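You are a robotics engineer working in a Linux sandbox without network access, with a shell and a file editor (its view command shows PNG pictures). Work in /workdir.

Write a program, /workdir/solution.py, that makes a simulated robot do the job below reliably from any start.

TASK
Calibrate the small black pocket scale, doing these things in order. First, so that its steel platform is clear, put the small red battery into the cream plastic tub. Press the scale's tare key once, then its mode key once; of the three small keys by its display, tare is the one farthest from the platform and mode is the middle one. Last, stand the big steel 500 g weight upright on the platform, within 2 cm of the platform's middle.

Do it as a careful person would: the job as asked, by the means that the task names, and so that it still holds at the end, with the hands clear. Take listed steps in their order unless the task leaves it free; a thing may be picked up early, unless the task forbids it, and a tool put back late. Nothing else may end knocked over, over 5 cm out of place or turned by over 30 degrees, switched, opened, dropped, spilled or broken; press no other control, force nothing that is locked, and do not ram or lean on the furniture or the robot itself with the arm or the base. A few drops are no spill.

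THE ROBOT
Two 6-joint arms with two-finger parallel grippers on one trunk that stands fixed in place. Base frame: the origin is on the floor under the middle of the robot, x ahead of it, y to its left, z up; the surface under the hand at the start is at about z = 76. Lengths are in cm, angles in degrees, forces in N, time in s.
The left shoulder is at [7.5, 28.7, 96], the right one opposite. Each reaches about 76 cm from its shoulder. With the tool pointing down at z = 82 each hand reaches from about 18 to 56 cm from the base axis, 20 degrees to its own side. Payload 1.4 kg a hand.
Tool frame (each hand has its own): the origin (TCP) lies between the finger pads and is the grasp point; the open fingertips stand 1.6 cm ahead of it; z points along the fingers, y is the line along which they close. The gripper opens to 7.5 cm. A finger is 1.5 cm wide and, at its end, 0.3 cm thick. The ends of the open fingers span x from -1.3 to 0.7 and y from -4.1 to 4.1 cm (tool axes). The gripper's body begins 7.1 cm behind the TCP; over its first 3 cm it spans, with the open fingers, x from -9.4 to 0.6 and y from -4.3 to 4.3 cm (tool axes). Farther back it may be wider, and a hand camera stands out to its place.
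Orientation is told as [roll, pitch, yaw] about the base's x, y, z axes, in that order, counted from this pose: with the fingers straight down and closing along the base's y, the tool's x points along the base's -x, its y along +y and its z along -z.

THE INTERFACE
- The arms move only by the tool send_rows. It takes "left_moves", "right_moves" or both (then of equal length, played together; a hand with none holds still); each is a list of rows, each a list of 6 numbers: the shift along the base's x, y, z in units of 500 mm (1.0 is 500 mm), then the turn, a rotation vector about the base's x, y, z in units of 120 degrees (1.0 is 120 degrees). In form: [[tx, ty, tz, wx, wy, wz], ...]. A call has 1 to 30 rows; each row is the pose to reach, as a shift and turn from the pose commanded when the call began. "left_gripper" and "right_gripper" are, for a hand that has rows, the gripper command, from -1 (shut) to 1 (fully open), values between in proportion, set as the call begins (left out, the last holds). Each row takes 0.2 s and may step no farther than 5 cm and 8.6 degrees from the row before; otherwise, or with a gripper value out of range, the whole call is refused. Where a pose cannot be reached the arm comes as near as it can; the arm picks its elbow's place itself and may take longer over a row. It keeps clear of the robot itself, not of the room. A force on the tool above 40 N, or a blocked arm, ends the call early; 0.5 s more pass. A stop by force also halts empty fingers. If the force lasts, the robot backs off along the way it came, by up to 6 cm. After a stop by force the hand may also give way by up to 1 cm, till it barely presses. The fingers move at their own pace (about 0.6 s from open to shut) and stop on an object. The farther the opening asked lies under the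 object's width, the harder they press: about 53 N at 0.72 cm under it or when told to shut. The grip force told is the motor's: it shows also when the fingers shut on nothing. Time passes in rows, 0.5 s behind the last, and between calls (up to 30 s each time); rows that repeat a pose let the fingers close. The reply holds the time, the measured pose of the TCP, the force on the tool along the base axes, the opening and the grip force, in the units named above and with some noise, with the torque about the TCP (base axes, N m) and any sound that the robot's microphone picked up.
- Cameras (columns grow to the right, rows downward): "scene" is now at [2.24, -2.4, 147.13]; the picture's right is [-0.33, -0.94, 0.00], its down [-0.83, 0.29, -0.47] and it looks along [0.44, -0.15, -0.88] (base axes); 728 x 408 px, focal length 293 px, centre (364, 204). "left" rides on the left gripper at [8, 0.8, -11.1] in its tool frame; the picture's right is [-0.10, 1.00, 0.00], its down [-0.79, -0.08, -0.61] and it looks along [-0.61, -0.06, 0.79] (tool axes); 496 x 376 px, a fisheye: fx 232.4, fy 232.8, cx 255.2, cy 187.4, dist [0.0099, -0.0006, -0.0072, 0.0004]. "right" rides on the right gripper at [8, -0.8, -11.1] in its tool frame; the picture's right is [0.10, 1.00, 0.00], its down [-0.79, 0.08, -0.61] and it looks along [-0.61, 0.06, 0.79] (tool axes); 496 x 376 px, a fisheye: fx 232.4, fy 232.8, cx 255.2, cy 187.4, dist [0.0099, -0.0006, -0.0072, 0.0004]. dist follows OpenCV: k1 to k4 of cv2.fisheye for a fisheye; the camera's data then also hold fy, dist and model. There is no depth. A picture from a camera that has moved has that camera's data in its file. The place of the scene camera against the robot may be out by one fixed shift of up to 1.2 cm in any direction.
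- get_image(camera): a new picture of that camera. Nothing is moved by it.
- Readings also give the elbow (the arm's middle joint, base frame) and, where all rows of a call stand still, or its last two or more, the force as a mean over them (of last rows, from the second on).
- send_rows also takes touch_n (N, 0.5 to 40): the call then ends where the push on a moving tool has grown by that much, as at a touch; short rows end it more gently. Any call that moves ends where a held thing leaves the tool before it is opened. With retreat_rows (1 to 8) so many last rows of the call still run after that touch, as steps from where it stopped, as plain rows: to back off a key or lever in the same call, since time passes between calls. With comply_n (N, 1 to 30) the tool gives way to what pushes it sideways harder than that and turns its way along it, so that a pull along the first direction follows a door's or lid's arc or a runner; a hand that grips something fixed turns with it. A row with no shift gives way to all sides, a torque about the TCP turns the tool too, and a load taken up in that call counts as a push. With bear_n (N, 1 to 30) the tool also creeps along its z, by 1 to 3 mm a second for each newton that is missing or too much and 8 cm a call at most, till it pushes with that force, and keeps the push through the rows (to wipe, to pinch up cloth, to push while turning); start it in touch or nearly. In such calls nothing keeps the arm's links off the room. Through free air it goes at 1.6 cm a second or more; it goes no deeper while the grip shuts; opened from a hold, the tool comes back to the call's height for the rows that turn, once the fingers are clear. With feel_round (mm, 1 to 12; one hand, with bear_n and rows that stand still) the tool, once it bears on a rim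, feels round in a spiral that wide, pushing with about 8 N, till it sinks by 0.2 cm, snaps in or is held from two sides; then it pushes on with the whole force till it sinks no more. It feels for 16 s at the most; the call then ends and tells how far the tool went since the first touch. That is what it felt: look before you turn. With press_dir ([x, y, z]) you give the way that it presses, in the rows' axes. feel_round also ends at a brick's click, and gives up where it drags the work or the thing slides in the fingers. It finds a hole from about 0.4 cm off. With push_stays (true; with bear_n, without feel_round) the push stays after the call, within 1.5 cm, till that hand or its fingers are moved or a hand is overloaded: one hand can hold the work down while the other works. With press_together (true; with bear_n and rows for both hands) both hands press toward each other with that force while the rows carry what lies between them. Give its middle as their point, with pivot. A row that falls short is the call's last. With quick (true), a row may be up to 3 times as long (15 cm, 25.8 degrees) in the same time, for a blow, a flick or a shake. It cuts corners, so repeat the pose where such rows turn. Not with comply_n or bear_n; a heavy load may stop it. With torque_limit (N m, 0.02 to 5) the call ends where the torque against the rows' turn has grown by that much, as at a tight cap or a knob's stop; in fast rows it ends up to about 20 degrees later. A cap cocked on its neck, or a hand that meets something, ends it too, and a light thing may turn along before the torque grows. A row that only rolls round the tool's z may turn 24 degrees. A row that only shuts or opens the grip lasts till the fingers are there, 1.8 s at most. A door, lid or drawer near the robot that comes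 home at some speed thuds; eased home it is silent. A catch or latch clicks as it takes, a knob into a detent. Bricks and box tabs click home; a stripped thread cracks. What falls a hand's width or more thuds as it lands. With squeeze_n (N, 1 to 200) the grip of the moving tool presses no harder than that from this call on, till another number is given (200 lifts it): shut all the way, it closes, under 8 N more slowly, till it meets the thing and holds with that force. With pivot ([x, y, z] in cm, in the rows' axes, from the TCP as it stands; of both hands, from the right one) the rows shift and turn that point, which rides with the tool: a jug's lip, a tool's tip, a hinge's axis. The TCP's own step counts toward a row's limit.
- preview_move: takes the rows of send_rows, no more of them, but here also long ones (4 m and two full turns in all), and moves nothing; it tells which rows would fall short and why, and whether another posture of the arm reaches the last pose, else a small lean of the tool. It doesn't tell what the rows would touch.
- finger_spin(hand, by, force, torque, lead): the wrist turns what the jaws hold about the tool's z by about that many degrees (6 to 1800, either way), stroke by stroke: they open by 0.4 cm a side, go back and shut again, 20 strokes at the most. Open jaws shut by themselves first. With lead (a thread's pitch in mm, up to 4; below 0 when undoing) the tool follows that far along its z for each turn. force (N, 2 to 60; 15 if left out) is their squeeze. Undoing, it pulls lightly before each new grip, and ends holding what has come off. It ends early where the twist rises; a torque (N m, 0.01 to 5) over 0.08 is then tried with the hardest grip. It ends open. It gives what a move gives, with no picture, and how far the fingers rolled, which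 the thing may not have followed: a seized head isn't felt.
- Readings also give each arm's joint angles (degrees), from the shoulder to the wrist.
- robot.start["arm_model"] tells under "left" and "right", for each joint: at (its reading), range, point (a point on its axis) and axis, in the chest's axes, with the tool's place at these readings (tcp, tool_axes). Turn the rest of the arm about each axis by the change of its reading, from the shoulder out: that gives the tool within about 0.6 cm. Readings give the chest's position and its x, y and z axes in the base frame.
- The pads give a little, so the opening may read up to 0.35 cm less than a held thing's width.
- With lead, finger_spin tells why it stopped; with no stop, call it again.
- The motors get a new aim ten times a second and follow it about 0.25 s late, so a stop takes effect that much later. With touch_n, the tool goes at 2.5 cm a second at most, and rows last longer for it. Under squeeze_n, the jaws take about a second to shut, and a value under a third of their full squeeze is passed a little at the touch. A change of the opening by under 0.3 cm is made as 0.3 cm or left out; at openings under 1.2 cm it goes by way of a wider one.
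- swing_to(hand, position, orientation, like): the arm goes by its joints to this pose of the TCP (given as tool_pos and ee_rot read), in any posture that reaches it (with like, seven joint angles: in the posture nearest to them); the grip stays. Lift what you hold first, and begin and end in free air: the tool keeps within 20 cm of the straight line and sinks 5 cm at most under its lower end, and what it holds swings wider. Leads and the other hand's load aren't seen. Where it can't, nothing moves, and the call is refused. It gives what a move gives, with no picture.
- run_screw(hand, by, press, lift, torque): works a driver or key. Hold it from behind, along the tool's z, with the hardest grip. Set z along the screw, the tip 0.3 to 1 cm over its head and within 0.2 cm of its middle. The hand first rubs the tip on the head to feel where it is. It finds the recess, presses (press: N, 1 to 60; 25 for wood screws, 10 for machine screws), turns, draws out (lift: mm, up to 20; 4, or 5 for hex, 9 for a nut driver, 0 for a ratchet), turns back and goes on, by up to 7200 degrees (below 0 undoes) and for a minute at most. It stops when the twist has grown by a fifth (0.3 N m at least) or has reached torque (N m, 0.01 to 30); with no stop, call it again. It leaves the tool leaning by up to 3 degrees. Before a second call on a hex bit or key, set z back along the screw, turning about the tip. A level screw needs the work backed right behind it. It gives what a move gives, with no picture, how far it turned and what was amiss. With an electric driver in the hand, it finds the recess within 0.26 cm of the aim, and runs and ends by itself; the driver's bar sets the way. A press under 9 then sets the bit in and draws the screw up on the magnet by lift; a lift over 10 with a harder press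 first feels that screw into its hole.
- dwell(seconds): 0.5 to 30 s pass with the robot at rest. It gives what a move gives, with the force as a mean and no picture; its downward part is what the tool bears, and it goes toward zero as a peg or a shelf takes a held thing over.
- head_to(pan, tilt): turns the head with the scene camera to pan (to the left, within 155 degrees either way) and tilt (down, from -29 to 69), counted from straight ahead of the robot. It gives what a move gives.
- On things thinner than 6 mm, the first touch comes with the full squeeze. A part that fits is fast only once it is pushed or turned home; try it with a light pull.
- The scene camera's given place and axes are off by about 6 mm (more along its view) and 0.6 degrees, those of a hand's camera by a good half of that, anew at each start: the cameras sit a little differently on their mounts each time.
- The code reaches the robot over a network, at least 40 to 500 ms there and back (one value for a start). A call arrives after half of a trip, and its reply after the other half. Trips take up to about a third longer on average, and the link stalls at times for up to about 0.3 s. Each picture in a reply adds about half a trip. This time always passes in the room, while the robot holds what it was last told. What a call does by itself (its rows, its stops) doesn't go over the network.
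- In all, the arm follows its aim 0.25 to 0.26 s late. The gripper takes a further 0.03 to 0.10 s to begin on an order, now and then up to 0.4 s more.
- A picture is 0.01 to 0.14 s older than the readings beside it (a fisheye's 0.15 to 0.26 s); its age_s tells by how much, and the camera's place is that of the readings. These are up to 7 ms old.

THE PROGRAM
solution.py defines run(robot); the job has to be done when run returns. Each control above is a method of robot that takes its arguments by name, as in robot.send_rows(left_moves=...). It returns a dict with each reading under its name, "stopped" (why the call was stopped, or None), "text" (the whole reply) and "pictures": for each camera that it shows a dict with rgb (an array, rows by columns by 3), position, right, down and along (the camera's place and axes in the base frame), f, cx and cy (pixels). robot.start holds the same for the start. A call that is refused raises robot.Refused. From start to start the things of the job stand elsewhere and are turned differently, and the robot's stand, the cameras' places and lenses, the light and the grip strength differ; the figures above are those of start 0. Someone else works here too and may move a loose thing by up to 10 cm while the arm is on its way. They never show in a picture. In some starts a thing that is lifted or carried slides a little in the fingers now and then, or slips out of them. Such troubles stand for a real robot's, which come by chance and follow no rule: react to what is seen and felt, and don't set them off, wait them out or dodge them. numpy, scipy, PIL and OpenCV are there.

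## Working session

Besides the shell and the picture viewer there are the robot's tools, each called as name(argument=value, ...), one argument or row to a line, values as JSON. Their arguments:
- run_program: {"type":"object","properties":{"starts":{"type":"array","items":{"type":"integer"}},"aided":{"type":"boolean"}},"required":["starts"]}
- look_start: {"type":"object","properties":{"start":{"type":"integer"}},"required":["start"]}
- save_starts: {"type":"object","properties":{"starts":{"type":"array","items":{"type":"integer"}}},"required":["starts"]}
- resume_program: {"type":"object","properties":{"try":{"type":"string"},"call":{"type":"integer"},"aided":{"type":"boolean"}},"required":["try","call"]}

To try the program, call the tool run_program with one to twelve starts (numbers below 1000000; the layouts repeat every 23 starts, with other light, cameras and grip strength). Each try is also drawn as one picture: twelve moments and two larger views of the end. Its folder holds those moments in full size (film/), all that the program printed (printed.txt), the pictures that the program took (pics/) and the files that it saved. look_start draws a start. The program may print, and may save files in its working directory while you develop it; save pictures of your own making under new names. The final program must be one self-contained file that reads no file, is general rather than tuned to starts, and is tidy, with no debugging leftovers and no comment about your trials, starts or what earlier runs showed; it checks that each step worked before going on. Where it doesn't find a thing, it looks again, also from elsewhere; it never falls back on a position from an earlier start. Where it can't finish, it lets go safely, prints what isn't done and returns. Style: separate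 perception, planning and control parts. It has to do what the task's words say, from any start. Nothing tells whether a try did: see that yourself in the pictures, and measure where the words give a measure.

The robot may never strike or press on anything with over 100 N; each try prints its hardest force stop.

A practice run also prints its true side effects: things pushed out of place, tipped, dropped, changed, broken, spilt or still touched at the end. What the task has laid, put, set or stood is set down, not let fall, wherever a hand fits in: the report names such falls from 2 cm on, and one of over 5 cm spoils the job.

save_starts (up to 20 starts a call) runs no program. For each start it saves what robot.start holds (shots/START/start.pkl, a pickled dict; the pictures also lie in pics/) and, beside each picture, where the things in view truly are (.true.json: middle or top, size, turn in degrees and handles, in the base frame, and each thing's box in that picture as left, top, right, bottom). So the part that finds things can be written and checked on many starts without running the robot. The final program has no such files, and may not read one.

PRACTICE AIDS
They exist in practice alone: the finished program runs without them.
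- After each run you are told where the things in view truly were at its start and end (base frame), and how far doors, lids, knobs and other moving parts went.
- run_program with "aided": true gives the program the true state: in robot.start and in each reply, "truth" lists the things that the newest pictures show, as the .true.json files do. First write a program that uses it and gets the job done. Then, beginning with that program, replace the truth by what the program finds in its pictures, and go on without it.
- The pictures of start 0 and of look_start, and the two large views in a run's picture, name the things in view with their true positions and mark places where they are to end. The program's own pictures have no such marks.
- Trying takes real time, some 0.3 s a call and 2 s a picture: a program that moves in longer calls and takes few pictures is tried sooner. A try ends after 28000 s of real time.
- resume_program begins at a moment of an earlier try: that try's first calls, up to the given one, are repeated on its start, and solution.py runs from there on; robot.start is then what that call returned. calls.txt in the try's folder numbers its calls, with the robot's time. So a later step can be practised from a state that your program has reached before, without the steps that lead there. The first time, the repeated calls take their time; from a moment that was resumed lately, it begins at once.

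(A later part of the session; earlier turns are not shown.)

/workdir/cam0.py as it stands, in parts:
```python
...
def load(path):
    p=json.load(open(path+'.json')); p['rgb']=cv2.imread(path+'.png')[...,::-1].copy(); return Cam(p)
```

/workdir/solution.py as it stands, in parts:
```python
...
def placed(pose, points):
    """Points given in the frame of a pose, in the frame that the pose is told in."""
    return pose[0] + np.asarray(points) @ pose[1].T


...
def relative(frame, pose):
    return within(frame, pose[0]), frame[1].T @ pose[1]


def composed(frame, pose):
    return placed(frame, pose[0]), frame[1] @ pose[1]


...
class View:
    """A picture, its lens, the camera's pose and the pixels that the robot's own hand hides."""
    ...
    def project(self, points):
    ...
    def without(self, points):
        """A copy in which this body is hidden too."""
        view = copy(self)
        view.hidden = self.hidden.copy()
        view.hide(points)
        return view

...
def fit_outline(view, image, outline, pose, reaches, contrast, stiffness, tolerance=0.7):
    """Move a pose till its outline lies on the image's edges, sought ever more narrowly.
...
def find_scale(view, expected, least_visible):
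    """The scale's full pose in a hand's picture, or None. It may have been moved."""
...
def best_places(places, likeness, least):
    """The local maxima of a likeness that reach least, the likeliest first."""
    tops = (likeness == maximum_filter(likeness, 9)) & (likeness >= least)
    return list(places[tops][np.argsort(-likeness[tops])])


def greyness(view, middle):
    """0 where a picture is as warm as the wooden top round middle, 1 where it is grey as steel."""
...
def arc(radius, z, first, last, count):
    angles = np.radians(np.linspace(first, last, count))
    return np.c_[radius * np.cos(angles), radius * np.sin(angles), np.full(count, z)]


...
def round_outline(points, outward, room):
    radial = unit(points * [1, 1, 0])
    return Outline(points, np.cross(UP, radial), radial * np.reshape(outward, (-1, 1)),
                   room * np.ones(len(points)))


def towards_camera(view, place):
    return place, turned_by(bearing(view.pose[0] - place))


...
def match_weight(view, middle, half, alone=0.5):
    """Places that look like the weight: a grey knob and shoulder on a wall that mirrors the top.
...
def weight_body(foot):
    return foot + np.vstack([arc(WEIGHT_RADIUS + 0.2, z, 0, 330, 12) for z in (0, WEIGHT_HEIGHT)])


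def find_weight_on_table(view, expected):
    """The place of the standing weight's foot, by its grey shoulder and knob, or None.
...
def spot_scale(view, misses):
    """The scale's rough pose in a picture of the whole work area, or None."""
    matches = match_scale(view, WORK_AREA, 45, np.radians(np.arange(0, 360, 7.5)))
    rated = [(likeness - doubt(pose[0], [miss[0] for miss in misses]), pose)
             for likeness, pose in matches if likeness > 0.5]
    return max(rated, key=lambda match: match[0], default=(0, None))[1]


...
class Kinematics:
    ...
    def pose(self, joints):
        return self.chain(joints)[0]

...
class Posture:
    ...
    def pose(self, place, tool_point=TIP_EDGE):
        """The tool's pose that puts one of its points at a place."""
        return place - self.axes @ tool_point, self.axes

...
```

run_program(
  starts=[20311,47102,88457,130019,251663,309874,412346,520901,634578,745213,858040,969127],
)

```text
start 20311: the program ran to its end; ended at 246 s after 131 calls; force stops 0; side effects: none; picture: runs/041_start20311/film.png
truly, at the start (base frame, cm): battery middle [47.0, 1.7, 78.6], turned 131.0 degrees; spent battery tub middle [46.9, 19.2, 79.0], turned 87.0 degrees; calibration weight middle [44.2, -9.1, 79.3], turned 40.0 degrees; pocket scale platform top [49.9, 0.0, 78.1], turned -90.0 degrees; pocket scale middle [48.5, 0.0, 77.1], turned -90.0 degrees; weighing dish middle [60.5, 27.5, 77.1], turned -90.0 degrees
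truly, at the end (base frame, cm): battery middle [46.8, 19.3, 76.9], turned 165.0 degrees; spent battery tub middle [46.9, 19.2, 79.0], turned 87.0 degrees; tare key middle [43.6, -2.0, 77.9], slid to -0.0 (shut 0.0, open 0.1); mode key middle [44.3, -2.0, 77.9], slid to -0.0 (shut 0.0, open 0.1); calibration weight middle [49.8, -0.1, 81.4], turned 9.0 degrees; pocket scale platform top [49.9, 0.0, 78.1], turned -90.0 degrees; tester slider middle [59.4, -33.7, 77.7], slid to 0.0 (shut 0.0, open 2.0); weighing dish middle [60.5, 27.5, 77.1], turned -90.0 degrees; power key middle [44.9, -2.0, 77.9], slid to -0.0 (shut 0.0, open 0.1); battery tester middle [61.6, -37.0, 77.0], turned -90.0 degrees; wash bowl middle [45.0, -65.5, 78.8], turned -90.0 degrees; pocket scale middle [48.5, 0.0, 77.1], turned -90.0 degrees
truly, parts that move: tester slider slides from 0 (shut) to 20 (open) mm: 0 at the start, 0 to 0 on the way, 0 at the end; left work table drawer slides from 0 (shut) to 661 (open) mm: 0 at the start, 0 to 0 on the way, 0 at the end; tare key slides from 0 (shut) to 1 (open) mm: -0 at the start, -0 to -0 on the way, -0 at the end; mode key slides from 0 (shut) to 1 (open) mm: -0 at the start, -0 to -0 on the way, -0 at the end; power key slides from 0 (shut) to 1 (open) mm: -0 at the start, -0 to -0 on the way, -0 at the end; right work table drawer slides from 0 (shut) to 661 (open) mm: 0 at the start, 0 to 0 on the way, 0 at the end; case hook turns from 0 (shut) to 70 (open) degrees: 0 at the start, 0 to 0 on the way, 0 at the end
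Trouble: the weight is not where it was last seen.
Trouble: the weight is not where it was last seen.
Trouble: the weight is not where it was last seen.
The job is done.

start 47102: the program ran to its end; ended at 190 s after 128 calls; force stops 0; side effects: none; picture: runs/041_start47102/film.png
truly, at the start (base frame, cm): battery middle [37.7, 0.3, 78.6], turned 155.0 degrees; spent battery tub middle [33.2, 11.8, 79.0], turned -37.0 degrees; calibration weight middle [40.6, -20.0, 79.3], turned -10.0 degrees; pocket scale platform top [39.9, 0.0, 78.1], turned -90.0 degrees; pocket scale middle [38.5, 0.0, 77.1], turned -90.0 degrees; tester slider middle [49.4, -33.7, 77.7], slid to 0.0 (shut 0.0, open 2.0); battery tester middle [51.6, -37.0, 77.0], turned -90.0 degrees; weighing dish middle [50.5, 27.5, 77.1], turned -90.0 degrees; woven mat middle [63.0, -2.0, 76.1], its own corners [[46.5, 21.0, 76.1], [46.5, -25.0, 76.1], [79.5, -25.0, 76.1], [79.5, 21.0, 76.1]], 100% lying open
truly, at the end (base frame, cm): battery middle [33.0, 12.1, 76.9], turned 147.0 degrees; spent battery tub middle [33.1, 12.0, 79.0], turned -36.0 degrees; calibration weight middle [39.8, 0.1, 81.4], turned -19.0 degrees; pocket scale platform top [39.9, 0.0, 78.1], turned -90.0 degrees; tester slider middle [49.4, -33.7, 77.7], slid to 0.0 (shut 0.0, open 2.0); battery tester middle [51.6, -37.0, 77.0], turned -90.0 degrees; weighing dish middle [50.5, 27.5, 77.1], turned -90.0 degrees; teaspoon middle [55.0, 47.0, 76.7], turned -82.0 degrees; pocket scale middle [38.5, 0.0, 77.1], turned -90.0 degrees; wash bowl middle [35.0, -65.5, 78.8], turned -90.0 degrees; small weighing dish middle [60.0, 27.5, 76.8], turned -90.0 degrees; battery tray middle [58.0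, -50.0, 76.6], turned -90.0 degrees; lid middle [65.0, 39.0, 84.2], turned -82.0 degrees
truly, parts that move: tester slider slides from 0 (shut) to 20 (open) mm: 0 at the start, 0 to 0 on the way, 0 at the end; tare key slides from 0 (shut) to 1 (open) mm: -0 at the start, -0 to -0 on the way, -0 at the end; mode key slides from 0 (shut) to 1 (open) mm: -0 at the start, -0 to -0 on the way, -0 at the end; power key slides from 0 (shut) to 1 (open) mm: -0 at the start, -0 to -0 on the way, -0 at the end; case hook turns from 0 (shut) to 70 (open) degrees: 0 at the start, 0 to 0 on the way, 0 at the end; weight case lid turns from 0 (shut) to 92 (open) degrees: -0 at the start, -0 to -0 on the way, -0 at the end
Trouble: the thing under the hand has moved.
The job is done.

start 88457: the program ran to its end; ended at 203 s after 206 calls; force stops 0; side effects: none; picture: runs/041_start88457/film.png
truly, at the start (base frame, cm): battery middle [36.7, 0.0, 78.6], turned 141.0 degrees; spent battery tub middle [36.9, 13.2, 79.0], turned 95.0 degrees; calibration weight middle [37.6, -19.1, 79.3], turned -140.0 degrees; pocket scale platform top [39.9, 0.0, 78.1], turned -90.0 degrees; pocket scale middle [38.5, 0.0, 77.1], turned -90.0 degrees; tester slider middle [49.4, -33.7, 77.7], slid to 0.0 (shut 0.0, open 2.0); battery tester middle [51.6, -37.0, 77.0], turned -90.0 degrees; weighing dish middle [50.5, 27.5, 77.1], turned -90.0 degrees
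truly, at the end (base frame, cm): battery middle [37.2, 13.9, 76.9], turned 149.0 degrees; spent battery tub middle [36.9, 13.2, 79.0], turned 95.0 degrees; calibration weight middle [39.7, 0.1, 81.4], turned -155.0 degrees; pocket scale platform top [39.9, 0.0, 78.1], turned -90.0 degrees; tester slider middle [49.4, -33.7, 77.7], slid to 0.0 (shut 0.0, open 2.0); weighing dish middle [50.5, 27.5, 77.1], turned -90.0 degrees; battery tester middle [51.6, -37.0, 77.0], turned -90.0 degrees; teaspoon middle [55.0, 47.0, 76.7], turned -82.0 degrees; pocket scale middle [38.5, 0.0, 77.1], turned -90.0 degrees; wash bowl middle [35.0, -65.5, 78.8], turned -90.0 degrees; small weighing dish middle [60.0, 27.5, 76.8], turned -90.0 degrees; lid middle [65.0, 39.0, 84.2], turned -82.0 degrees; battery middle [58.0, -48.7, 76.9], turned 0.0 degrees; battery tray middle [58.0, -50.0, 76.6], turned -90.0 degrees; lentil jar middle [65.0, 39.0, 80.3], turned -82.0 degrees
truly, parts that move: tester slider slides from 0 (shut) to 20 (open) mm: 0 at the start, 0 to 0 on the way, 0 at the end; tare key slides from 0 (shut) to 1 (open) mm: -0 at the start, -0 to -0 on the way, -0 at the end; mode key slides from 0 (shut) to 1 (open) mm: -0 at the start, -0 to -0 on the way, -0 at the end; power key slides from 0 (shut) to 1 (open) mm: -0 at the start, -0 to -0 on the way, -0 at the end; case hook turns from 0 (shut) to 70 (open) degrees: 0 at the start, 0 to 0 on the way, 0 at the end; weight case lid turns from 0 (shut) to 92 (open) degrees: -0 at the start, -0 to -0 on the way, -0 at the end
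Trouble: the thing under the hand has moved.
The job is done.

start 130019: the program ran to its end; ended at 207 s after 262 calls; force stops 0; side effects: none; picture: runs/041_start130019/film.png
truly, at the start (base frame, cm): battery middle [39.0, -6.7, 78.6], turned 94.0 degrees; spent battery tub middle [40.8, 20.5, 79.0], turned -56.0 degrees; calibration weight middle [28.6, -17.4, 79.3], turned -105.0 degrees; pocket scale platform top [39.9, -5.0, 78.1], turned -90.0 degrees; pocket scale middle [38.5, -5.0, 77.1], turned -90.0 degrees; weighing dish middle [50.5, 22.5, 77.1], turned -90.0 degrees; tester slider middle [49.4, -38.7, 77.7], slid to 0.0 (shut 0.0, open 2.0); woven mat middle [63.0, -7.0, 76.1], its own corners [[46.5, 16.0, 76.1], [46.5, -30.0, 76.1], [79.5, -30.0, 76.1], [79.5, 16.0, 76.1]], 100% lying open; battery tester middle [51.6, -42.0, 77.0], turned -90.0 degrees; small weighing dish middle [60.0, 22.5, 76.8], turned -90.0 degrees
truly, at the end (base frame, cm): battery middle [40.8, 20.5, 76.9], turned 167.0 degrees; spent battery tub middle [40.8, 20.5, 79.0], turned -56.0 degrees; tare key middle [33.6, -7.0, 77.9], slid to -0.0 (shut 0.0, open 0.1); mode key middle [34.3, -7.0, 77.9], slid to -0.0 (shut 0.0, open 0.1); calibration weight middle [39.6, -5.0, 81.4], turned -138.0 degrees; pocket scale platform top [39.9, -5.0, 78.1], turned -90.0 degrees; tester slider middle [49.4, -38.7, 77.7], slid to 0.0 (shut 0.0, open 2.0); power key middle [34.9, -7.0, 77.9], slid to -0.0 (shut 0.0, open 0.1); weighing dish middle [50.5, 22.5, 77.1], turned -90.0 degrees; battery tester middle [51.6, -42.0, 77.0], turned -90.0 degrees; pocket scale middle [38.5, -5.0, 77.1], turned -90.0 degrees; teaspoon middle [55.0, 42.0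, 76.7], turned -82.0 degrees; lid middle [65.0, 34.0, 84.2], turned -82.0 degrees; small weighing dish middle [60.0, 22.5, 76.8], turned -90.0 degrees
truly, parts that move: tester slider slides from 0 (shut) to 20 (open) mm: 0 at the start, 0 to 0 on the way, 0 at the end; tare key slides from 0 (shut) to 1 (open) mm: -0 at the start, -0 to -0 on the way, -0 at the end; mode key slides from 0 (shut) to 1 (open) mm: -0 at the start, -0 to -0 on the way, -0 at the end; power key slides from 0 (shut) to 1 (open) mm: -0 at the start, -0 to -0 on the way, -0 at the end; right work table drawer slides from 0 (shut) to 661 (open) mm: 0 at the start, 0 to 0 on the way, 0 at the end
Trouble: the thing under the hand has moved.
The job is done.

start 251663: the program ran to its end; ended at 183 s after 114 calls; force stops 0; side effects: none; picture: runs/041_start251663/film.png
truly, at the start (base frame, cm): battery middle [36.9, -3.5, 78.6], turned 176.0 degrees; spent battery tub middle [31.1, 6.3, 79.0], turned 145.0 degrees; calibration weight middle [43.4, -14.7, 79.3], turned 37.0 degrees; pocket scale platform top [39.9, -5.0, 78.1], turned -90.0 degrees; pocket scale middle [38.5, -5.0, 77.1], turned -90.0 degrees; tester slider middle [49.4, -38.7, 77.7], slid to 0.0 (shut 0.0, open 2.0); weighing dish middle [50.5, 22.5, 77.1], turned -90.0 degrees; woven mat middle [63.0, -7.0, 76.1], its own corners [[46.5, 16.0, 76.1], [46.5, -30.0, 76.1], [79.5, -30.0, 76.1], [79.5, 16.0, 76.1]], 100% lying open; battery tester middle [51.6, -42.0, 77.0], turned -90.0 degrees
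truly, at the end (base frame, cm): battery middle [31.3, 6.8, 76.9], turned 136.0 degrees; spent battery tub middle [31.1, 6.5, 79.0], turned 144.0 degrees; calibration weight middle [39.6, -5.3, 81.4], turned -16.0 degrees; pocket scale platform top [39.9, -5.3, 78.1], turned -88.0 degrees; tester slider middle [49.4, -38.7, 77.7], slid to 0.0 (shut 0.0, open 2.0); battery tester middle [51.6, -42.0, 77.0], turned -90.0 degrees; weighing dish middle [50.5, 22.5, 77.1], turned -90.0 degrees; pocket scale middle [38.5, -5.4, 77.1], turned -88.0 degrees; teaspoon middle [55.0, 42.0, 76.7], turned -82.0 degrees; lid middle [65.0, 34.0, 84.2], turned -82.0 degrees; small weighing dish middle [60.0, 22.5, 76.8], turned -90.0 degrees; battery middle [58.0, -53.7, 76.9], turned 0.0 degrees
truly, parts that move: tester slider slides from 0 (shut) to 20 (open) mm: 0 at the start, 0 to 0 on the way, 0 at the end; tare key slides from 0 (shut) to 1 (open) mm: -0 at the start, -0 to -0 on the way, -0 at the end; mode key slides from 0 (shut) to 1 (open) mm: -0 at the start, -0 to -0 on the way, -0 at the end; power key slides from 0 (shut) to 1 (open) mm: -0 at the start, -0 to -0 on the way, -0 at the end; case hook turns from 0 (shut) to 70 (open) degrees: 0 at the start, 0 to 0 on the way, 0 at the end; tester needle turns from -44 (shut) to 46 (open) degrees: -44 at the start, -44 to -44 on the way, -44 at the end; weight case lid turns from 0 (shut) to 92 (open) degrees: -0 at the start, -0 to -0 on the way, -0 at the end
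The job is done.

start 309874: the program ran to its end; ended at 181 s after 105 calls; force stops 0; side effects: none; picture: runs/041_start309874/film.png
truly, at the start (base frame, cm): battery middle [41.5, 2.7, 78.6], turned -17.0 degrees; spent battery tub middle [37.8, 10.4, 79.0], turned 172.0 degrees; calibration weight middle [45.0, -21.0, 79.3], turned 13.0 degrees; pocket scale platform top [44.9, 0.0, 78.1], turned -90.0 degrees; pocket scale middle [43.5, 0.0, 77.1], turned -90.0 degrees; tester slider middle [54.4, -33.7, 77.7], slid to 0.0 (shut 0.0, open 2.0); battery tester middle [56.6, -37.0, 77.0], turned -90.0 degrees; weighing dish middle [55.5, 27.5, 77.1], turned -90.0 degrees
truly, at the end (base frame, cm): battery middle [37.6, 10.1, 76.9], turned -26.0 degrees; spent battery tub middle [37.8, 10.4, 79.0], turned 172.0 degrees; calibration weight middle [44.8, 0.1, 81.4], turned -4.0 degrees; pocket scale platform top [44.9, 0.0, 78.1], turned -90.0 degrees; tester slider middle [54.4, -33.7, 77.7], slid to 0.0 (shut 0.0, open 2.0); battery tester middle [56.6, -37.0, 77.0], turned -90.0 degrees; weighing dish middle [55.5, 27.5, 77.1], turned -90.0 degrees; wash bowl middle [40.0, -65.5, 78.8], turned -90.0 degrees; pocket scale middle [43.5, 0.0, 77.1], turned -90.0 degrees; teaspoon middle [60.0, 47.0, 76.7], turned -82.0 degrees
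truly, parts that move: tester slider slides from 0 (shut) to 20 (open) mm: 0 at the start, 0 to 0 on the way, 0 at the end; left work table drawer slides from 0 (shut) to 661 (open) mm: 0 at the start, 0 to 0 on the way, 0 at the end; tare key slides from 0 (shut) to 1 (open) mm: -0 at the start, -0 to -0 on the way, -0 at the end; mode key slides from 0 (shut) to 1 (open) mm: -0 at the start, -0 to -0 on the way, -0 at the end; power key slides from 0 (shut) to 1 (open) mm: -0 at the start, -0 to -0 on the way, -0 at the end; right work table drawer slides from 0 (shut) to 661 (open) mm: 0 at the start, 0 to 0 on the way, 0 at the end; case hook turns from 0 (shut) to 70 (open) degrees: 0 at the start, 0 to 0 on the way, 0 at the end
The job is done.

start 412346: the program ran to its end; ended at 161 s after 103 calls; force stops 0; side effects: none; picture: runs/041_start412346/film.png
truly, at the start (base frame, cm): battery middle [47.0, 1.7, 78.6], turned 131.0 degrees; spent battery tub middle [46.9, 19.2, 79.0], turned 87.0 degrees; calibration weight middle [44.2, -9.1, 79.3], turned 40.0 degrees; pocket scale platform top [49.9, 0.0, 78.1], turned -90.0 degrees; pocket scale middle [48.5, 0.0, 77.1], turned -90.0 degrees; weighing dish middle [60.5, 27.5, 77.1], turned -90.0 degrees; tester slider middle [59.4, -33.7, 77.7], slid to 0.0 (shut 0.0, open 2.0)
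truly, at the end (base frame, cm): battery middle [46.8, 19.4, 76.9], turned 164.0 degrees; spent battery tub middle [46.9, 19.2, 79.0], turned 87.0 degrees; tare key middle [43.6, -2.0, 77.9], slid to -0.0 (shut 0.0, open 0.1); mode key middle [44.3, -2.0, 77.9], slid to -0.0 (shut 0.0, open 0.1); calibration weight middle [49.6, 0.1, 81.4], turned 20.0 degrees; pocket scale platform top [49.9, 0.0, 78.1], turned -90.0 degrees; tester slider middle [59.4, -33.7, 77.7], slid to 0.0 (shut 0.0, open 2.0); weighing dish middle [60.5, 27.5, 77.1], turned -90.0 degrees; power key middle [44.9, -2.0, 77.9], slid to -0.0 (shut 0.0, open 0.1); battery tester middle [61.6, -37.0, 77.0], turned -90.0 degrees; wash bowl middle [45.0, -65.5, 78.8], turned -90.0 degrees; pocket scale middle [48.5, 0.0, 77.1], turned -90.0 degrees
truly, parts that move: tester slider slides from 0 (shut) to 20 (open) mm: 0 at the start, 0 to 0 on the way, 0 at the end; left work table drawer slides from 0 (shut) to 661 (open) mm: 0 at the start, 0 to 0 on the way, 0 at the end; tare key slides from 0 (shut) to 1 (open) mm: -0 at the start, -0 to -0 on the way, -0 at the end; mode key slides from 0 (shut) to 1 (open) mm: -0 at the start, -0 to -0 on the way, -0 at the end; power key slides from 0 (shut) to 1 (open) mm: -0 at the start, -0 to -0 on the way, -0 at the end; right work table drawer slides from 0 (shut) to 661 (open) mm: 0 at the start, 0 to 0 on the way, 0 at the end; case hook turns from 0 (shut) to 70 (open) degrees: 0 at the start, 0 to 0 on the way, 0 at the end
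The job is done.

start 520901: the program ran to its end; ended at 169 s after 118 calls; force stops 0; side effects: none; picture: runs/041_start520901/film.png
truly, at the start (base frame, cm): battery middle [36.9, -3.5, 78.6], turned 176.0 degrees; spent battery tub middle [31.1, 6.3, 79.0], turned 145.0 degrees; calibration weight middle [43.4, -14.7, 79.3], turned 37.0 degrees; pocket scale platform top [39.9, -5.0, 78.1], turned -90.0 degrees; pocket scale middle [38.5, -5.0, 77.1], turned -90.0 degrees; tester slider middle [49.4, -38.7, 77.7], slid to 0.0 (shut 0.0, open 2.0); weighing dish middle [50.5, 22.5, 77.1], turned -90.0 degrees; battery tester middle [51.6, -42.0, 77.0], turned -90.0 degrees; woven mat middle [63.0, -7.0, 76.1], its own corners [[46.5, 16.0, 76.1], [46.5, -30.0, 76.1], [79.5, -30.0, 76.1], [79.5, 16.0, 76.1]], 100% lying open
truly, at the end (base frame, cm): battery middle [30.8, 6.9, 76.9], turned 137.0 degrees; spent battery tub middle [31.0, 6.5, 79.0], turned 146.0 degrees; calibration weight middle [39.7, -4.9, 81.4], turned 11.0 degrees; pocket scale platform top [39.9, -5.0, 78.1], turned -90.0 degrees; tester slider middle [49.4, -38.7, 77.7], slid to 0.0 (shut 0.0, open 2.0); battery tester middle [51.6, -42.0, 77.0], turned -90.0 degrees; weighing dish middle [50.5, 22.5, 77.1], turned -90.0 degrees; pocket scale middle [38.5, -5.0, 77.1], turned -90.0 degrees; teaspoon middle [55.0, 42.0, 76.7], turned -82.0 degrees; lid middle [65.0, 34.0, 84.2], turned -82.0 degrees; small weighing dish middle [60.0, 22.5, 76.8], turned -90.0 degrees
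truly, parts that move: tester slider slides from 0 (shut) to 20 (open) mm: 0 at the start, 0 to 0 on the way, 0 at the end; tare key slides from 0 (shut) to 1 (open) mm: -0 at the start, -0 to -0 on the way, -0 at the end; mode key slides from 0 (shut) to 1 (open) mm: -0 at the start, -0 to -0 on the way, -0 at the end; power key slides from 0 (shut) to 1 (open) mm: -0 at the start, -0 to -0 on the way, -0 at the end; case hook turns from 0 (shut) to 70 (open) degrees: 0 at the start, 0 to 0 on the way, 0 at the end; weight case lid turns from 0 (shut) to 92 (open) degrees: -0 at the start, -0 to -0 on the way, -0 at the end; tester needle turns from -44 (shut) to 46 (open) degrees: -44 at the start, -44 to -44 on the way, -44 at the end
The job is done.

start 634578: the program ran to its end; ended at 196 s after 109 calls; force stops 0; side effects: none; picture: runs/041_start634578/film.png
truly, at the start (base frame, cm): battery middle [44.1, -1.8, 78.6], turned 60.0 degrees; spent battery tub middle [42.2, 29.8, 79.0], turned 116.0 degrees; calibration weight middle [41.3, -12.8, 79.3], turned -127.0 degrees; pocket scale platform top [44.9, 0.0, 78.1], turned -90.0 degrees; pocket scale middle [43.5, 0.0, 77.1], turned -90.0 degrees; weighing dish middle [55.5, 27.5, 77.1], turned -90.0 degrees; small weighing dish middle [65.0, 27.5, 76.8], turned -90.0 degrees; tester slider middle [54.5, -33.7, 77.7], slid to 0.0 (shut 0.0, open 2.0)
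truly, at the end (base frame, cm): battery middle [42.5, 29.9, 76.9], turned 178.0 degrees; spent battery tub middle [42.2, 29.8, 79.0], turned 116.0 degrees; tare key middle [38.6, -2.0, 77.9], slid to -0.0 (shut 0.0, open 0.1); mode key middle [39.3, -2.0, 77.9], slid to -0.0 (shut 0.0, open 0.1); calibration weight middle [44.6, 0.0, 81.4], turned -152.0 degrees; pocket scale platform top [44.9, 0.0, 78.1], turned -90.0 degrees; tester slider middle [54.5, -33.7, 77.7], slid to 0.0 (shut 0.0, open 2.0); weighing dish middle [55.5, 27.5, 77.1], turned -90.0 degrees; power key middle [39.9, -2.0, 77.9], slid to -0.0 (shut 0.0, open 0.1); battery tester middle [56.6, -37.0, 77.0], turned -90.0 degrees; pocket scale middle [43.5, 0.0, 77.1], turned -90.0 degrees; wash bowl middle [40.0, -65.5, 78.8], turned -90.0 degrees; teaspoon middle [60.0, 47.0, 76.7], turned -82.0 degrees
truly, parts that move: tester slider slides from 0 (shut) to 20 (open) mm: 0 at the start, 0 to 0 on the way, 0 at the end; left work table drawer slides from 0 (shut) to 661 (open) mm: 0 at the start, 0 to 0 on the way, 0 at the end; tare key slides from 0 (shut) to 1 (open) mm: -0 at the start, -0 to -0 on the way, -0 at the end; right work table drawer slides from 0 (shut) to 661 (open) mm: 0 at the start, 0 to 0 on the way, 0 at the end; mode key slides from 0 (shut) to 1 (open) mm: -0 at the start, -0 to -0 on the way, -0 at the end; power key slides from 0 (shut) to 1 (open) mm: -0 at the start, -0 to -0 on the way, -0 at the end; case hook turns from 0 (shut) to 70 (open) degrees: 0 at the start, 0 to 0 on the way, 0 at the end
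The job is done.

start 745213: the program ran to its end; ended at 164 s after 104 calls; force stops 0; side effects: none; picture: runs/041_start745213/film.png
truly, at the start (base frame, cm): battery middle [47.4, 1.8, 78.6], turned 158.0 degrees; spent battery tub middle [43.1, 19.0, 79.0], turned -146.0 degrees; calibration weight middle [48.3, -9.6, 79.3], turned 36.0 degrees; pocket scale platform top [44.9, 0.0, 78.1], turned -90.0 degrees; pocket scale middle [43.5, 0.0, 77.1], turned -90.0 degrees; tester slider middle [54.4, -33.7, 77.7], slid to 0.0 (shut 0.0, open 2.0); weighing dish middle [55.5, 27.5, 77.1], turned -90.0 degrees; battery tester middle [56.6, -37.0, 77.0], turned -90.0 degrees
truly, at the end (base frame, cm): battery middle [42.3, 19.4, 76.9], turned 170.0 degrees; spent battery tub middle [42.9, 19.2, 79.0], turned -146.0 degrees; tare key middle [38.6, -2.0, 77.9], slid to -0.0 (shut 0.0, open 0.1); mode key middle [39.3, -2.0, 77.9], slid to -0.0 (shut 0.0, open 0.1); calibration weight middle [44.5, 0.0, 81.4], turned 8.0 degrees; pocket scale platform top [44.9, 0.0, 78.1], turned -90.0 degrees; tester slider middle [54.4, -33.7, 77.7], slid to 0.0 (shut 0.0, open 2.0); weighing dish middle [55.5, 27.5, 77.1], turned -90.0 degrees; battery tester middle [56.6, -37.0, 77.0], turned -90.0 degrees; power key middle [39.9, -2.0, 77.9], slid to -0.0 (shut 0.0, open 0.1); wash bowl middle [40.0, -65.5, 78.8], turned -90.0 degrees; pocket scale middle [43.5, 0.0, 77.1], turned -90.0 degrees; teaspoon middle [60.0, 47.0, 76.7], turned -82.0 degrees; battery middle [63.0, -46.2, 76.9], turned 0.0 degrees
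truly, parts that move: tester slider slides from 0 (shut) to 20 (open) mm: 0 at the start, 0 to 0 on the way, 0 at the end; left work table drawer slides from 0 (shut) to 661 (open) mm: 0 at the start, 0 to 0 on the way, 0 at the end; tare key slides from 0 (shut) to 1 (open) mm: -0 at the start, -0 to -0 on the way, -0 at the end; mode key slides from 0 (shut) to 1 (open) mm: -0 at the start, -0 to -0 on the way, -0 at the end; power key slides from 0 (shut) to 1 (open) mm: -0 at the start, -0 to -0 on the way, -0 at the end; right work table drawer slides from 0 (shut) to 661 (open) mm: 0 at the start, 0 to 0 on the way, 0 at the end; case hook turns from 0 (shut) to 70 (open) degrees: 0 at the start, 0 to 0 on the way, 0 at the end; tester needle turns from -44 (shut) to 46 (open) degrees: -44 at the start, -44 to -44 on the way, -44 at the end
The job is done.

start 858040: the program ran to its end; ended at 207 s after 106 calls; force stops 0; side effects: none; picture: runs/041_start858040/film.png
truly, at the start (base frame, cm): battery middle [47.0, 1.7, 78.6], turned 131.0 degrees; spent battery tub middle [46.9, 19.2, 79.0], turned 87.0 degrees; calibration weight middle [44.2, -9.1, 79.3], turned 40.0 degrees; pocket scale platform top [49.9, 0.0, 78.1], turned -90.0 degrees; pocket scale middle [48.5, 0.0, 77.1], turned -90.0 degrees; weighing dish middle [60.5, 27.5, 77.1], turned -90.0 degrees
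truly, at the end (base frame, cm): battery middle [46.4, 19.1, 76.9], turned 165.0 degrees; spent battery tub middle [46.9, 19.2, 79.0], turned 87.0 degrees; tare key middle [43.6, -2.0, 77.9], slid to -0.0 (shut 0.0, open 0.1); mode key middle [44.3, -2.0, 77.9], slid to -0.0 (shut 0.0, open 0.1); calibration weight middle [49.5, -0.2, 81.4], turned 5.0 degrees; pocket scale platform top [49.9, 0.0, 78.1], turned -90.0 degrees; tester slider middle [59.5, -33.7, 77.7], slid to 0.0 (shut 0.0, open 2.0); power key middle [44.9, -2.0, 77.9], slid to -0.0 (shut 0.0, open 0.1); weighing dish middle [60.5, 27.5, 77.1], turned -90.0 degrees; battery tester middle [61.6, -37.0, 77.0], turned -90.0 degrees; wash bowl middle [45.0, -65.5, 78.8], turned -90.0 degrees; pocket scale middle [48.5, 0.0, 77.1], turned -90.0 degrees
truly, parts that move: tester slider slides from 0 (shut) to 20 (open) mm: 0 at the start, 0 to 0 on the way, 0 at the end; left work table drawer slides from 0 (shut) to 661 (open) mm: 0 at the start, 0 to 0 on the way, 0 at the end; tare key slides from 0 (shut) to 1 (open) mm: -0 at the start, -0 to -0 on the way, -0 at the end; mode key slides from 0 (shut) to 1 (open) mm: -0 at the start, -0 to -0 on the way, -0 at the end; power key slides from 0 (shut) to 1 (open) mm: -0 at the start, -0 to -0 on the way, -0 at the end; right work table drawer slides from 0 (shut) to 661 (open) mm: 0 at the start, 0 to 0 on the way, 0 at the end; tester needle turns from -44 (shut) to 46 (open) degrees: -44 at the start, -44 to -44 on the way, -44 at the end
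The job is done.

start 969127: the program ran to its end; ended at 155 s after 122 calls; force stops 0; side effects: none; picture: runs/041_start969127/film.png
truly, at the start (base frame, cm): battery middle [36.7, 0.0, 78.6], turned 141.0 degrees; spent battery tub middle [36.9, 13.2, 79.0], turned 95.0 degrees; calibration weight middle [37.6, -19.1, 79.3], turned -140.0 degrees; pocket scale platform top [39.9, 0.0, 78.1], turned -90.0 degrees; pocket scale middle [38.5, 0.0, 77.1], turned -90.0 degrees; tester slider middle [49.4, -33.7, 77.7], slid to 0.0 (shut 0.0, open 2.0); weighing dish middle [50.5, 27.5, 77.1], turned -90.0 degrees; battery tester middle [51.6, -37.0, 77.0], turned -90.0 degrees; woven mat middle [63.0, -2.0, 76.1], its own corners [[46.5, 21.0, 76.1], [46.5, -25.0, 76.1], [79.5, -25.0, 76.1], [79.5, 21.0, 76.1]], 100% lying open
truly, at the end (base frame, cm): battery middle [36.8, 13.1, 76.9], turned 149.0 degrees; spent battery tub middle [36.8, 13.1, 79.0], turned 97.0 degrees; calibration weight middle [39.6, -0.1, 81.4], turned -162.0 degrees; pocket scale platform top [39.9, 0.0, 78.1], turned -90.0 degrees; tester slider middle [49.4, -33.7, 77.7], slid to 0.0 (shut 0.0, open 2.0); weighing dish middle [50.5, 27.5, 77.1], turned -90.0 degrees; battery tester middle [51.6, -37.0, 77.0], turned -90.0 degrees; teaspoon middle [55.0, 47.0, 76.7], turned -82.0 degrees; pocket scale middle [38.5, 0.0, 77.1], turned -90.0 degrees; small weighing dish middle [60.0, 27.5, 76.8], turned -90.0 degrees; wash bowl middle [35.0, -65.5, 78.8], turned -90.0 degrees; lid middle [65.0, 39.0, 84.2], turned -82.0 degrees; battery middle [58.0, -48.7, 76.9], turned 0.0 degrees; battery tray middle [58.0, -50.0, 76.6], turned -90.0 degrees; lentil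 jar middle [65.0, 39.0, 80.3], turned -82.0 degrees
truly, parts that move: tester slider slides from 0 (shut) to 20 (open) mm: 0 at the start, 0 to 0 on the way, 0 at the end; tare key slides from 0 (shut) to 1 (open) mm: -0 at the start, -0 to -0 on the way, -0 at the end; mode key slides from 0 (shut) to 1 (open) mm: -0 at the start, -0 to -0 on the way, -0 at the end; power key slides from 0 (shut) to 1 (open) mm: -0 at the start, -0 to -0 on the way, -0 at the end; case hook turns from 0 (shut) to 70 (open) degrees: 0 at the start, 0 to 0 on the way, 0 at the end
The job is done.
```

```bash
cd /workdir && python dispf.py 041; cp v/a.png v/b.png; cat > t81.py <<'E'
import sys,glob,json,cv2,numpy as np
import solution as S
d='runs/041_start20311/pics/'
fs=sorted(glob.glob(d+'*.png'))
sc=[f for f in fs if 'scene' in f]
def V(f):
    pic=json.load(open(f[:-4]+'.json')); pic['rgb']=cv2.imread(f)[...,::-1]; return S.View(pic)
ims=[]
for f in sc[1:]:
    v=V(f); s=S.spot_scale(v,[]); pl,lk=S.match_weight(v,s[0],45)
    tops=S.best_places(pl,lk,.25)[:6]
    print(f,s[0].round(1),[(p[:2].round(0).tolist(),round(float(lk[np.all(pl==p,-1)][0]),2)) for p in tops])
    if f==sc[1]: im=cv2.resize(v.rgb[130:300,230:500],(597,376),interpolation=cv2.INTER_CUBIC)[...,::-1]
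i=[fs.index(f) for f in sc[2:]]
print([fs[k-1] for k in i])
cv2.imwrite('v/a.png',np.vstack([np.hstack([im[:,50:546],cv2.imread(fs[i[0]-1])]),np.hstack([cv2.imread(fs[i[1]-1]),cv2.imread(fs[i[2]-1])])]))
E
python t81.py
```

```text
runs/041_start20311/pics/005_scene.png [50.2 -0.1 76. ] [([82.0, 42.0], 0.87), ([46.0, -9.0], 0.55), ([59.0, 26.0], 0.47), ([42.0, -43.0], 0.46), ([43.0, 44.0], 0.45), ([51.0, 1.0], 0.44)]
runs/041_start20311/pics/093_scene.png [50.2 -0.1 76. ] [([82.0, 42.0], 0.88), ([46.0, -9.0], 0.57), ([45.0, -44.0], 0.49), ([59.0, 26.0], 0.47), ([62.0, -35.0], 0.42), ([91.0, -34.0], 0.36)]
runs/041_start20311/pics/104_scene.png [50.2 -0.4 76. ] [([82.0, 42.0], 1.01), ([22.0, -26.0], 0.55), ([59.0, 26.0], 0.51), ([34.0, -12.0], 0.5), ([43.0, -12.0], 0.41), ([17.0, -41.0], 0.38)]
runs/041_start20311/pics/115_scene.png [49.9  0.2 76. ] [([46.0, -9.0], 0.67), ([21.0, 25.0], 0.54), ([33.0, 11.0], 0.45), ([60.0, -34.0], 0.43), ([42.0, 12.0], 0.4), ([95.0, 45.0], 0.4)]
['runs/041_start20311/pics/089_right.png', 'runs/041_start20311/pics/099_left.png', 'runs/041_start20311/pics/111_left.png']
```

View /workdir/v/b.png

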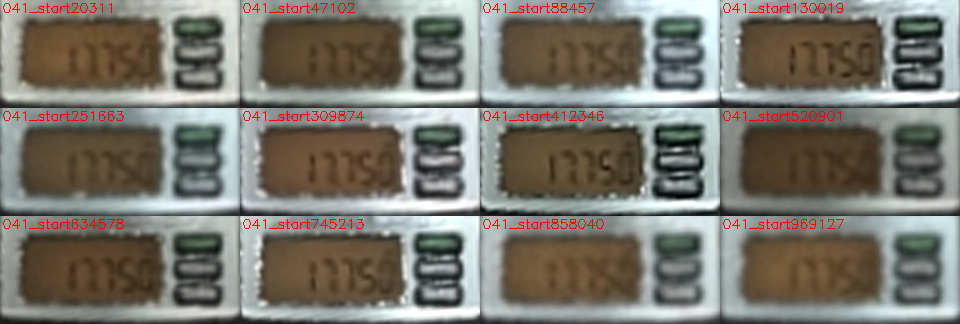

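View /workdir/v/a.png

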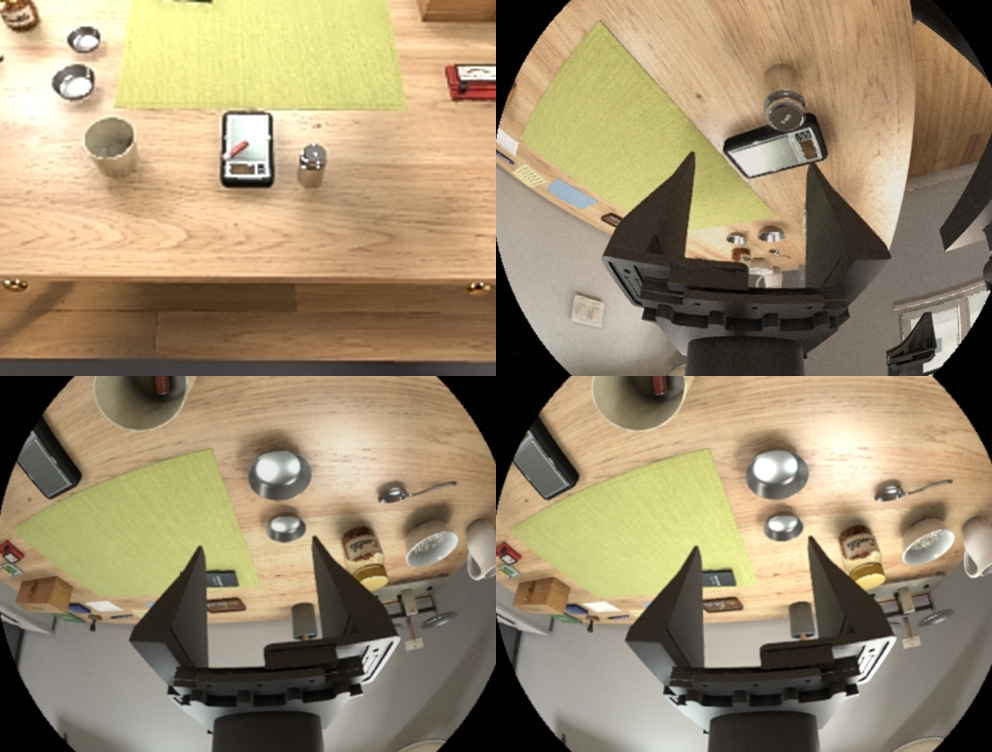

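```bash
cd /workdir && sed -n '105,126p;186,230p' src/12_things.py; sed -n '/def look/,/def level/p;/def level/,/^    def [a-k,m-z]/p' src/30_hand.py; ls runs/041_start20311/pics | grep png | tail -22 | tr '\n' ' '
```

```text
def weight_body(foot):
    return foot + np.vstack([arc(WEIGHT_RADIUS + 0.2, z, 0, 330, 12) for z in (0, WEIGHT_HEIGHT)])


def find_weight_on_table(view, expected):
    """The place of the standing weight's foot, by its grey shoulder and knob, or None.

    Against a grey background the knob's far edge is lost, and its near edge has to serve.
    """
    image, shoulder = greyness(view, expected), arc(1.79, 4.6, -95, 95, 24)
    for knob, least in ((arc(1.55, 6.35, 100, 260, 20), 0.62), (arc(1.6, 6.12, -45, 45, 16), 0.78)):
        outline = round_outline(np.vstack([shoulder, knob]), -1, 1.0)
        fits = (fit_outline(view, image, outline, towards_camera(view, place), (0.6, 0.35, 0.2),
                            0.12, [0.02, 0.02, 2.0] + [1e4] * 3, tolerance=1.2)
                for place in trial_places(view, partial(match_weight, alone=0), expected, 0.35))
        if pose := best_fit((fit for fit in fits if fit.visible > 0.5), least, 0.8):
            return pose[0]
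    return None


def weight_slide(view, foot):
    """How far a held weight hangs lower than with its foot at this place; 0 if it isn't seen."""
    points = np.vstack([arc(1.79, 4.6, -50, 50, 24), arc(1.55, 6.35, 130, 230, 16)])
    image, outline = greyness(view, foot), round_outline(points, -1, 1.0)
    fits = (fit_outline(view, image, outline, towards_camera(view, foot - slide * UP),
                        (0.6, 0.35, 0.2), 0.1, [2.0, 2.0, 0.02] + [1e4] * 3, tolerance=1.5)
            for slide in (0, 0.7, 1.4, 2.1, 2.8))
    pose = best_fit(fits, 0.65, 0.75)
    return foot[2] - pose[0][2] if pose else 0.0


def find_weight_on_scale(view, expected):
    """The place of the weight's dark foot on the steel, if its grey knob is above it, or None."""
    outline = round_outline(arc(WEIGHT_RADIUS, 0.05, -65, 65, 24), 1, 1.0)
    image, grey = np.log(view.brightness() + 8), greyness(view, expected)
    places = at_height(expected, TABLE_Z + SCALE_TOP) + np.vstack(
        [np.zeros(3), arc(1.0, 0, 0, 300, 6), arc(2.0, 0, 0, 330, 12)])
    fits = (fit_outline(view, image, outline, towards_camera(view, place),
                        (0.8, 0.4, 0.2), 0.2, [0.02, 0.02] + [1e4] * 4, tolerance=1.2)
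            for place in places)

    def upright(fit):
        return view.sample(grey, fit.pose[0] + arc(0.9, WEIGHT_HEIGHT, 0, 320, 9))[0].mean() > 0.5

    pose = best_fit(filter(upright, fits), 0.6, 0.8)
    return pose and pose[0]


    def look(self):
        """A new picture from this hand. The camera's pose in it gives the joints most finely."""
        reply = self.robot.get_image(camera=self.side)
        picture = reply["pictures"][self.side]
        self._listen(reply)
        tool = composed(camera_pose(picture), relative(self.told_mount, (np.zeros(3), np.eye(3))))
        self.joints = self.kinematics.solve(tool, self.joints)[0]
        return self._view(picture)

    def _view(self, picture):
        """The best picture of the open fingers shows how the camera really sits on the hand."""
        if self.opening > FULL_OPENING - 0.3:
            view = View(picture, composed(self.pose, self.told_mount))
            fingers = find_fingers(view, self.pose, self.opening)
            if fingers.score > max(self.mount_score, 0.55):
                self.mount, self.mount_score = relative(fingers.pose, view.pose), fingers.score
        view = View(picture, composed(self.pose, self.mount))
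        view.hide_own_hand(self.pose, self.opening)
        return view

    def hide_in(self, view):
        """Mark what this arm hides from the head's camera."""
        tool, points, _ = self.kinematics.chain(self.joints + self.offsets)
        view.hide(placed(tool, np.vstack([*finger_points(self.opening), GRIPPER_BODY])), 1)
        view.hide(placed(tool, CAMERA_BODY), 1)
        for ends in zip(points[1:], [*points[2:], placed(tool, GRIPPER_BODY.mean(0))]):
            view.hide(np.vstack([end + 2.5 * CUBE for end in ends]), 1)

    def level(self, view, scale):
    def level(self, view, scale):
        """Correct the joints' offsets so that the scale stands level on the table in this view."""
        seen = relative(self.pose, scale)
        for _ in range(2):
            tool, _, axes = self.kinematics.chain(self.joints + self.offsets)
            scale = composed(tool, seen)
            platform, normal = placed(scale, PLATFORM), scale[1][:, 2]
            slope = np.c_[np.cross(axes, normal)[:, :2], self.levers(platform)[:, 2]].T
            error = np.r_[-normal[:2], TABLE_Z + SCALE_TOP - platform[2]]
            self.offsets += self.OFFSET_SHARE * (np.linalg.pinv(slope * self.OFFSET_SHARE) @ error)
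        view.pose = composed(self.pose, self.mount)
        return composed(self.pose, seen)


080_right.png 087_right.png 089_right.png 093_scene.png 097_left.png 099_left.png 104_scene.png 109_left.png 111_left.png 115_scene.png 120_right.png 122_right.png 125_right.png 127_right.png 130_right.png 135_right.png 138_right.png 140_right.png 142_right.png 144_right.png 146_right.png 156_right.png 
```

```bash
cd /workdir && cat rp.py; cat rec.py; ls -la views.pkl; ls runs/*/log.pkl | wc -l
```

```text
"""offline replay: python rp.py RUN [from_call [to_call]]"""
import glob,pickle,sys,numpy as np,cv2
np.set_printoptions(precision=2,suppress=True,linewidth=220)
class Done(BaseException): pass
class Replay:
    class Refused(Exception): pass
    def __init__(s,log): s.log=[l for l in log if l[0]!='note']; s.start=log[0][2]; s.i=0; s.truth={t['name']:t for t in s.start.get('truth',[]) if t['name']!='battery' or t['centre'][2]>78}
    def __getattr__(s,n):
        def g(**k):
            s.i+=1
            if s.i>=len(s.log) or s.log[s.i][0]!=n: raise Done(f'{s.i} {n}')
            r=s.log[s.i][2]
            for t in r.get('truth',[]):
                if t['name']!='battery' or 'battery' not in s.truth or t['size']==s.truth['battery']['size']: s.truth[t['name']]=t
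            if s.on: s.on(n,k,r)
            return r
        return g
def replay(run,lo=0,hi=10**9,src=None,quiet=False,moves=True):
    d=sorted(glob.glob(f'/workdir/runs/{run}*'))[0]; log=pickle.load(open(d+'/log.pkl','rb'))
    code=open(src or d+'/solution.py').read().split('# ---- development recorder')[0]
    import types; M=types.ModuleType('sol'); sys.modules['sol']=M; G=M.__dict__; exec(code,G); R=Replay(log); G['views']={}; G['R']=R; G['found']={}
    def P(*a):
        if lo<=R.i<=hi and not quiet: print(R.i,*a)
    def on(n,k,r):
        if n=='send_rows' and (r['stopped'] or r.get('heard')): P('  !!',r['stopped'],r.get('heard'))
    R.on=on; G['print']=lambda *a: quiet or print(R.i,'>>',*a)
    H=G['Hand']; cur={}
    def wrap(o,n,post):
        f=o[n] if isinstance(o,dict) else getattr(o,n)
        def g(*a,**k):
            r=f(*a,**k); post(r,*a,**k); return r
        o.__setitem__(n,g) if isinstance(o,dict) else setattr(o,n,g)
    tip=lambda h:G['placed'](h.pose,G['TIP_EDGE'])
    def looked(v,h): G['views'][R.i]=v; v.tool=h.pose; v.opening=h.opening; cur['h']=h
    wrap(H,'look',looked)
    if moves:
        wrap(H,'move',lambda r,h,t,*a,**k:P(h.side[0],'move',tip(h),'err',h.pose[0]-t[0]))
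        wrap(H,'nudge',lambda r,h,p,s,**k:P('  nudge',s,*k,r or ''))
        wrap(H,'bear',lambda r,h,p,f:P('  bear',f,tip(h)))
        hasattr(H,'tap') and wrap(H,'tap',lambda r,h,p,*a:P('  tap',*a))
        wrap(H,'grip',lambda r,h,o,*a,**k:P('  grip',o,h.opening))
    last={}
    def fo(r,*a,**k): last.setdefault('f',[]).append(r)
    wrap(G,'fit_outline',fo)
    def q():
        f=last.pop('f',[]); b=max(f,key=lambda x:x.score*(x.visible>.3),default=None)
        return '(n%d s%.2f v%.2f)'%(len(f),b.score,b.visible) if b else ''
    wrap(H,'look',lambda *a:last.pop('f',0))
    def rel(p): return None if p is None else p-tip(cur['h'])
    def fs(r,v,*a,**k):
        G['found'][R.i,'scale']=r
        if r is None: return P('   scale None',q())
        P('   scale',q(),r[0],'tilt %.1f'%np.degrees(np.arccos(min(1,r[1][2,2]))),'edge-tare',G['within'](r,G['placed'](cur['h'].pose,G['KEY_EDGE']))-G['KEYS']['tare'])
    wrap(G,'find_scale',fs)
    for n in ('tub','weight','weight_on_table','weight_on_scale'):
        def ft(r,v,*a,n=n,**k): G['found'][R.i,n]=r; P('   '+n,q(),r,'rel',rel(r))
        if 'find_'+n in G: wrap(G,'find_'+n,ft)
    if 'weight_slide' in G: wrap(G,'weight_slide',lambda r,*a:P('   slide %.2f'%r,q()))
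    def fb(r,v,*a,**k):
        G['found'][R.i,'battery']=r
        P('   battery',*((r.red_middle,round(np.degrees(G['bearing'](r.axis))),round(r.cap_ahead,1)) if r else (None,)))
    wrap(G,'find_battery',fb)
    try: G['run'](R)
    except Done as e: print('replay ended',e)
    return G
def sheet(G,idx,name='v/a.png',cols=3,k=1.0,mask=False):
    ims=[]
    for i in idx:
        v=G['views'][i]; im=v.rgb.copy()
        if mask: im[v.hidden]=im[v.hidden]//2+np.array([100,0,0],np.uint8)
        im=cv2.resize(im,None,fx=k,fy=k,interpolation=cv2.INTER_AREA); cv2.putText(im,str(i),(5,18),0,.6,(255,255,0),2); ims.append(im)
    while len(ims)%cols: ims.append(ims[0]*0)
    cv2.imwrite(name,np.vstack([np.hstack(ims[i:i+cols]) for i in range(0,len(ims),cols)])[...,::-1])
if __name__=='__main__':
    a=sys.argv; G=replay(a[1],*[int(x) for x in a[2:4]]); print('views',list(G['views']))
# ---- development recorder
import pickle as _pk
class _Rec:
    def __init__(s,r): s._r=r; s.start=r.start; s.Refused=r.Refused; s.log=[('start',{},r.start)]
    def __getattr__(s,n):
        f=getattr(s._r,n)
        def g(**k):
            r=f(**k); s.log.append((n,k,r)); return r
        return g
    def note(s,tag,**k): s.log.append(('note',tag,k))
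_run=run
def run(robot):
    r=_Rec(robot)
    try: _run(r)
    finally: _pk.dump(r.log,open('log.pkl','wb'))
-rw-r--r-- 1 agent agent 521241668 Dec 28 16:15 views.pkl
124
```

```bash
cd /workdir && cat > t82.py <<'E'
import sys,glob,json,cv2,numpy as np
import solution as S
from functools import partial
np.set_printoptions(precision=2,suppress=True)
d='runs/041_start20311/pics/'
def V(f):
    pic=json.load(open(f[:-4]+'.json')); pic['rgb']=cv2.imread(f)[...,::-1]; return S.View(pic)
ims=[]
for n in ('089_right','122_right'):
    v=V(d+n+'.png')
    true=(np.array([48.5,0,76.]),np.eye(3))
    s=S.find_scale(v.without(S.weight_body(np.array([44.2,-9.1,76]))),true,.3); print(n,s and s[0])
    v.pose=S.composed(true,S.relative(s,v.pose))
    w=np.array([44.2,-9.1,76.]); exp=np.array([46.,-9,76])
    print(S.find_weight_on_table(v,exp),S.find_weight_on_table(v,w))
    image=S.greyness(v,exp); sh=S.arc(1.79,4.6,-95,95,24)
    im=np.hstack([v.rgb,np.dstack([image*255]*3).astype(np.uint8)])
    c=v.project(w+[0,0,4]).round().astype(int)
    crops=[cv2.resize(x[c[1]-50:c[1]+50,c[0]-50:c[0]+50],None,fx=4,fy=4,interpolation=cv2.INTER_CUBIC) for x in (v.rgb,np.dstack([image*255]*3).astype(np.uint8))]
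    for knob in (S.arc(1.55,6.35,100,260,20),S.arc(1.6,6.12,-45,45,16)):
        o=S.round_outline(np.vstack([sh,knob]),-1,1.)
        f=S.fit_outline(v,image,o,S.towards_camera(v,w),(.6,.35,.2),.12,[.02,.02,2.]+[1e4]*3,tolerance=1.2); print(f.score,f.visible,f.pose[0])
        for p in v.project(S.placed(S.towards_camera(v,w),o.points)):
            cv2.circle(crops[1],tuple(((p-c+50+.5)*4).astype(int)),2,(255,0,0),-1)
    ims+=crops
cv2.imwrite('v/a.png',np.hstack(ims)[...,::-1])
E
python t82.py
```

```text
089_right [49.29  0.39 77.04]
[44.2  -8.9  75.94] [44.18 -8.92 75.96]
0.6363636363636364 1.0 [44.19 -8.92 75.95]
0.9 1.0 [44.23 -8.78 75.68]
122_right [49.19  0.86 77.16]
[44.22 -8.93 76.  ] [44.26 -8.9  75.96]
0.9318181818181818 1.0 [44.25 -8.9  75.97]
0.95 1.0 [44.29 -8.9  75.93]
```

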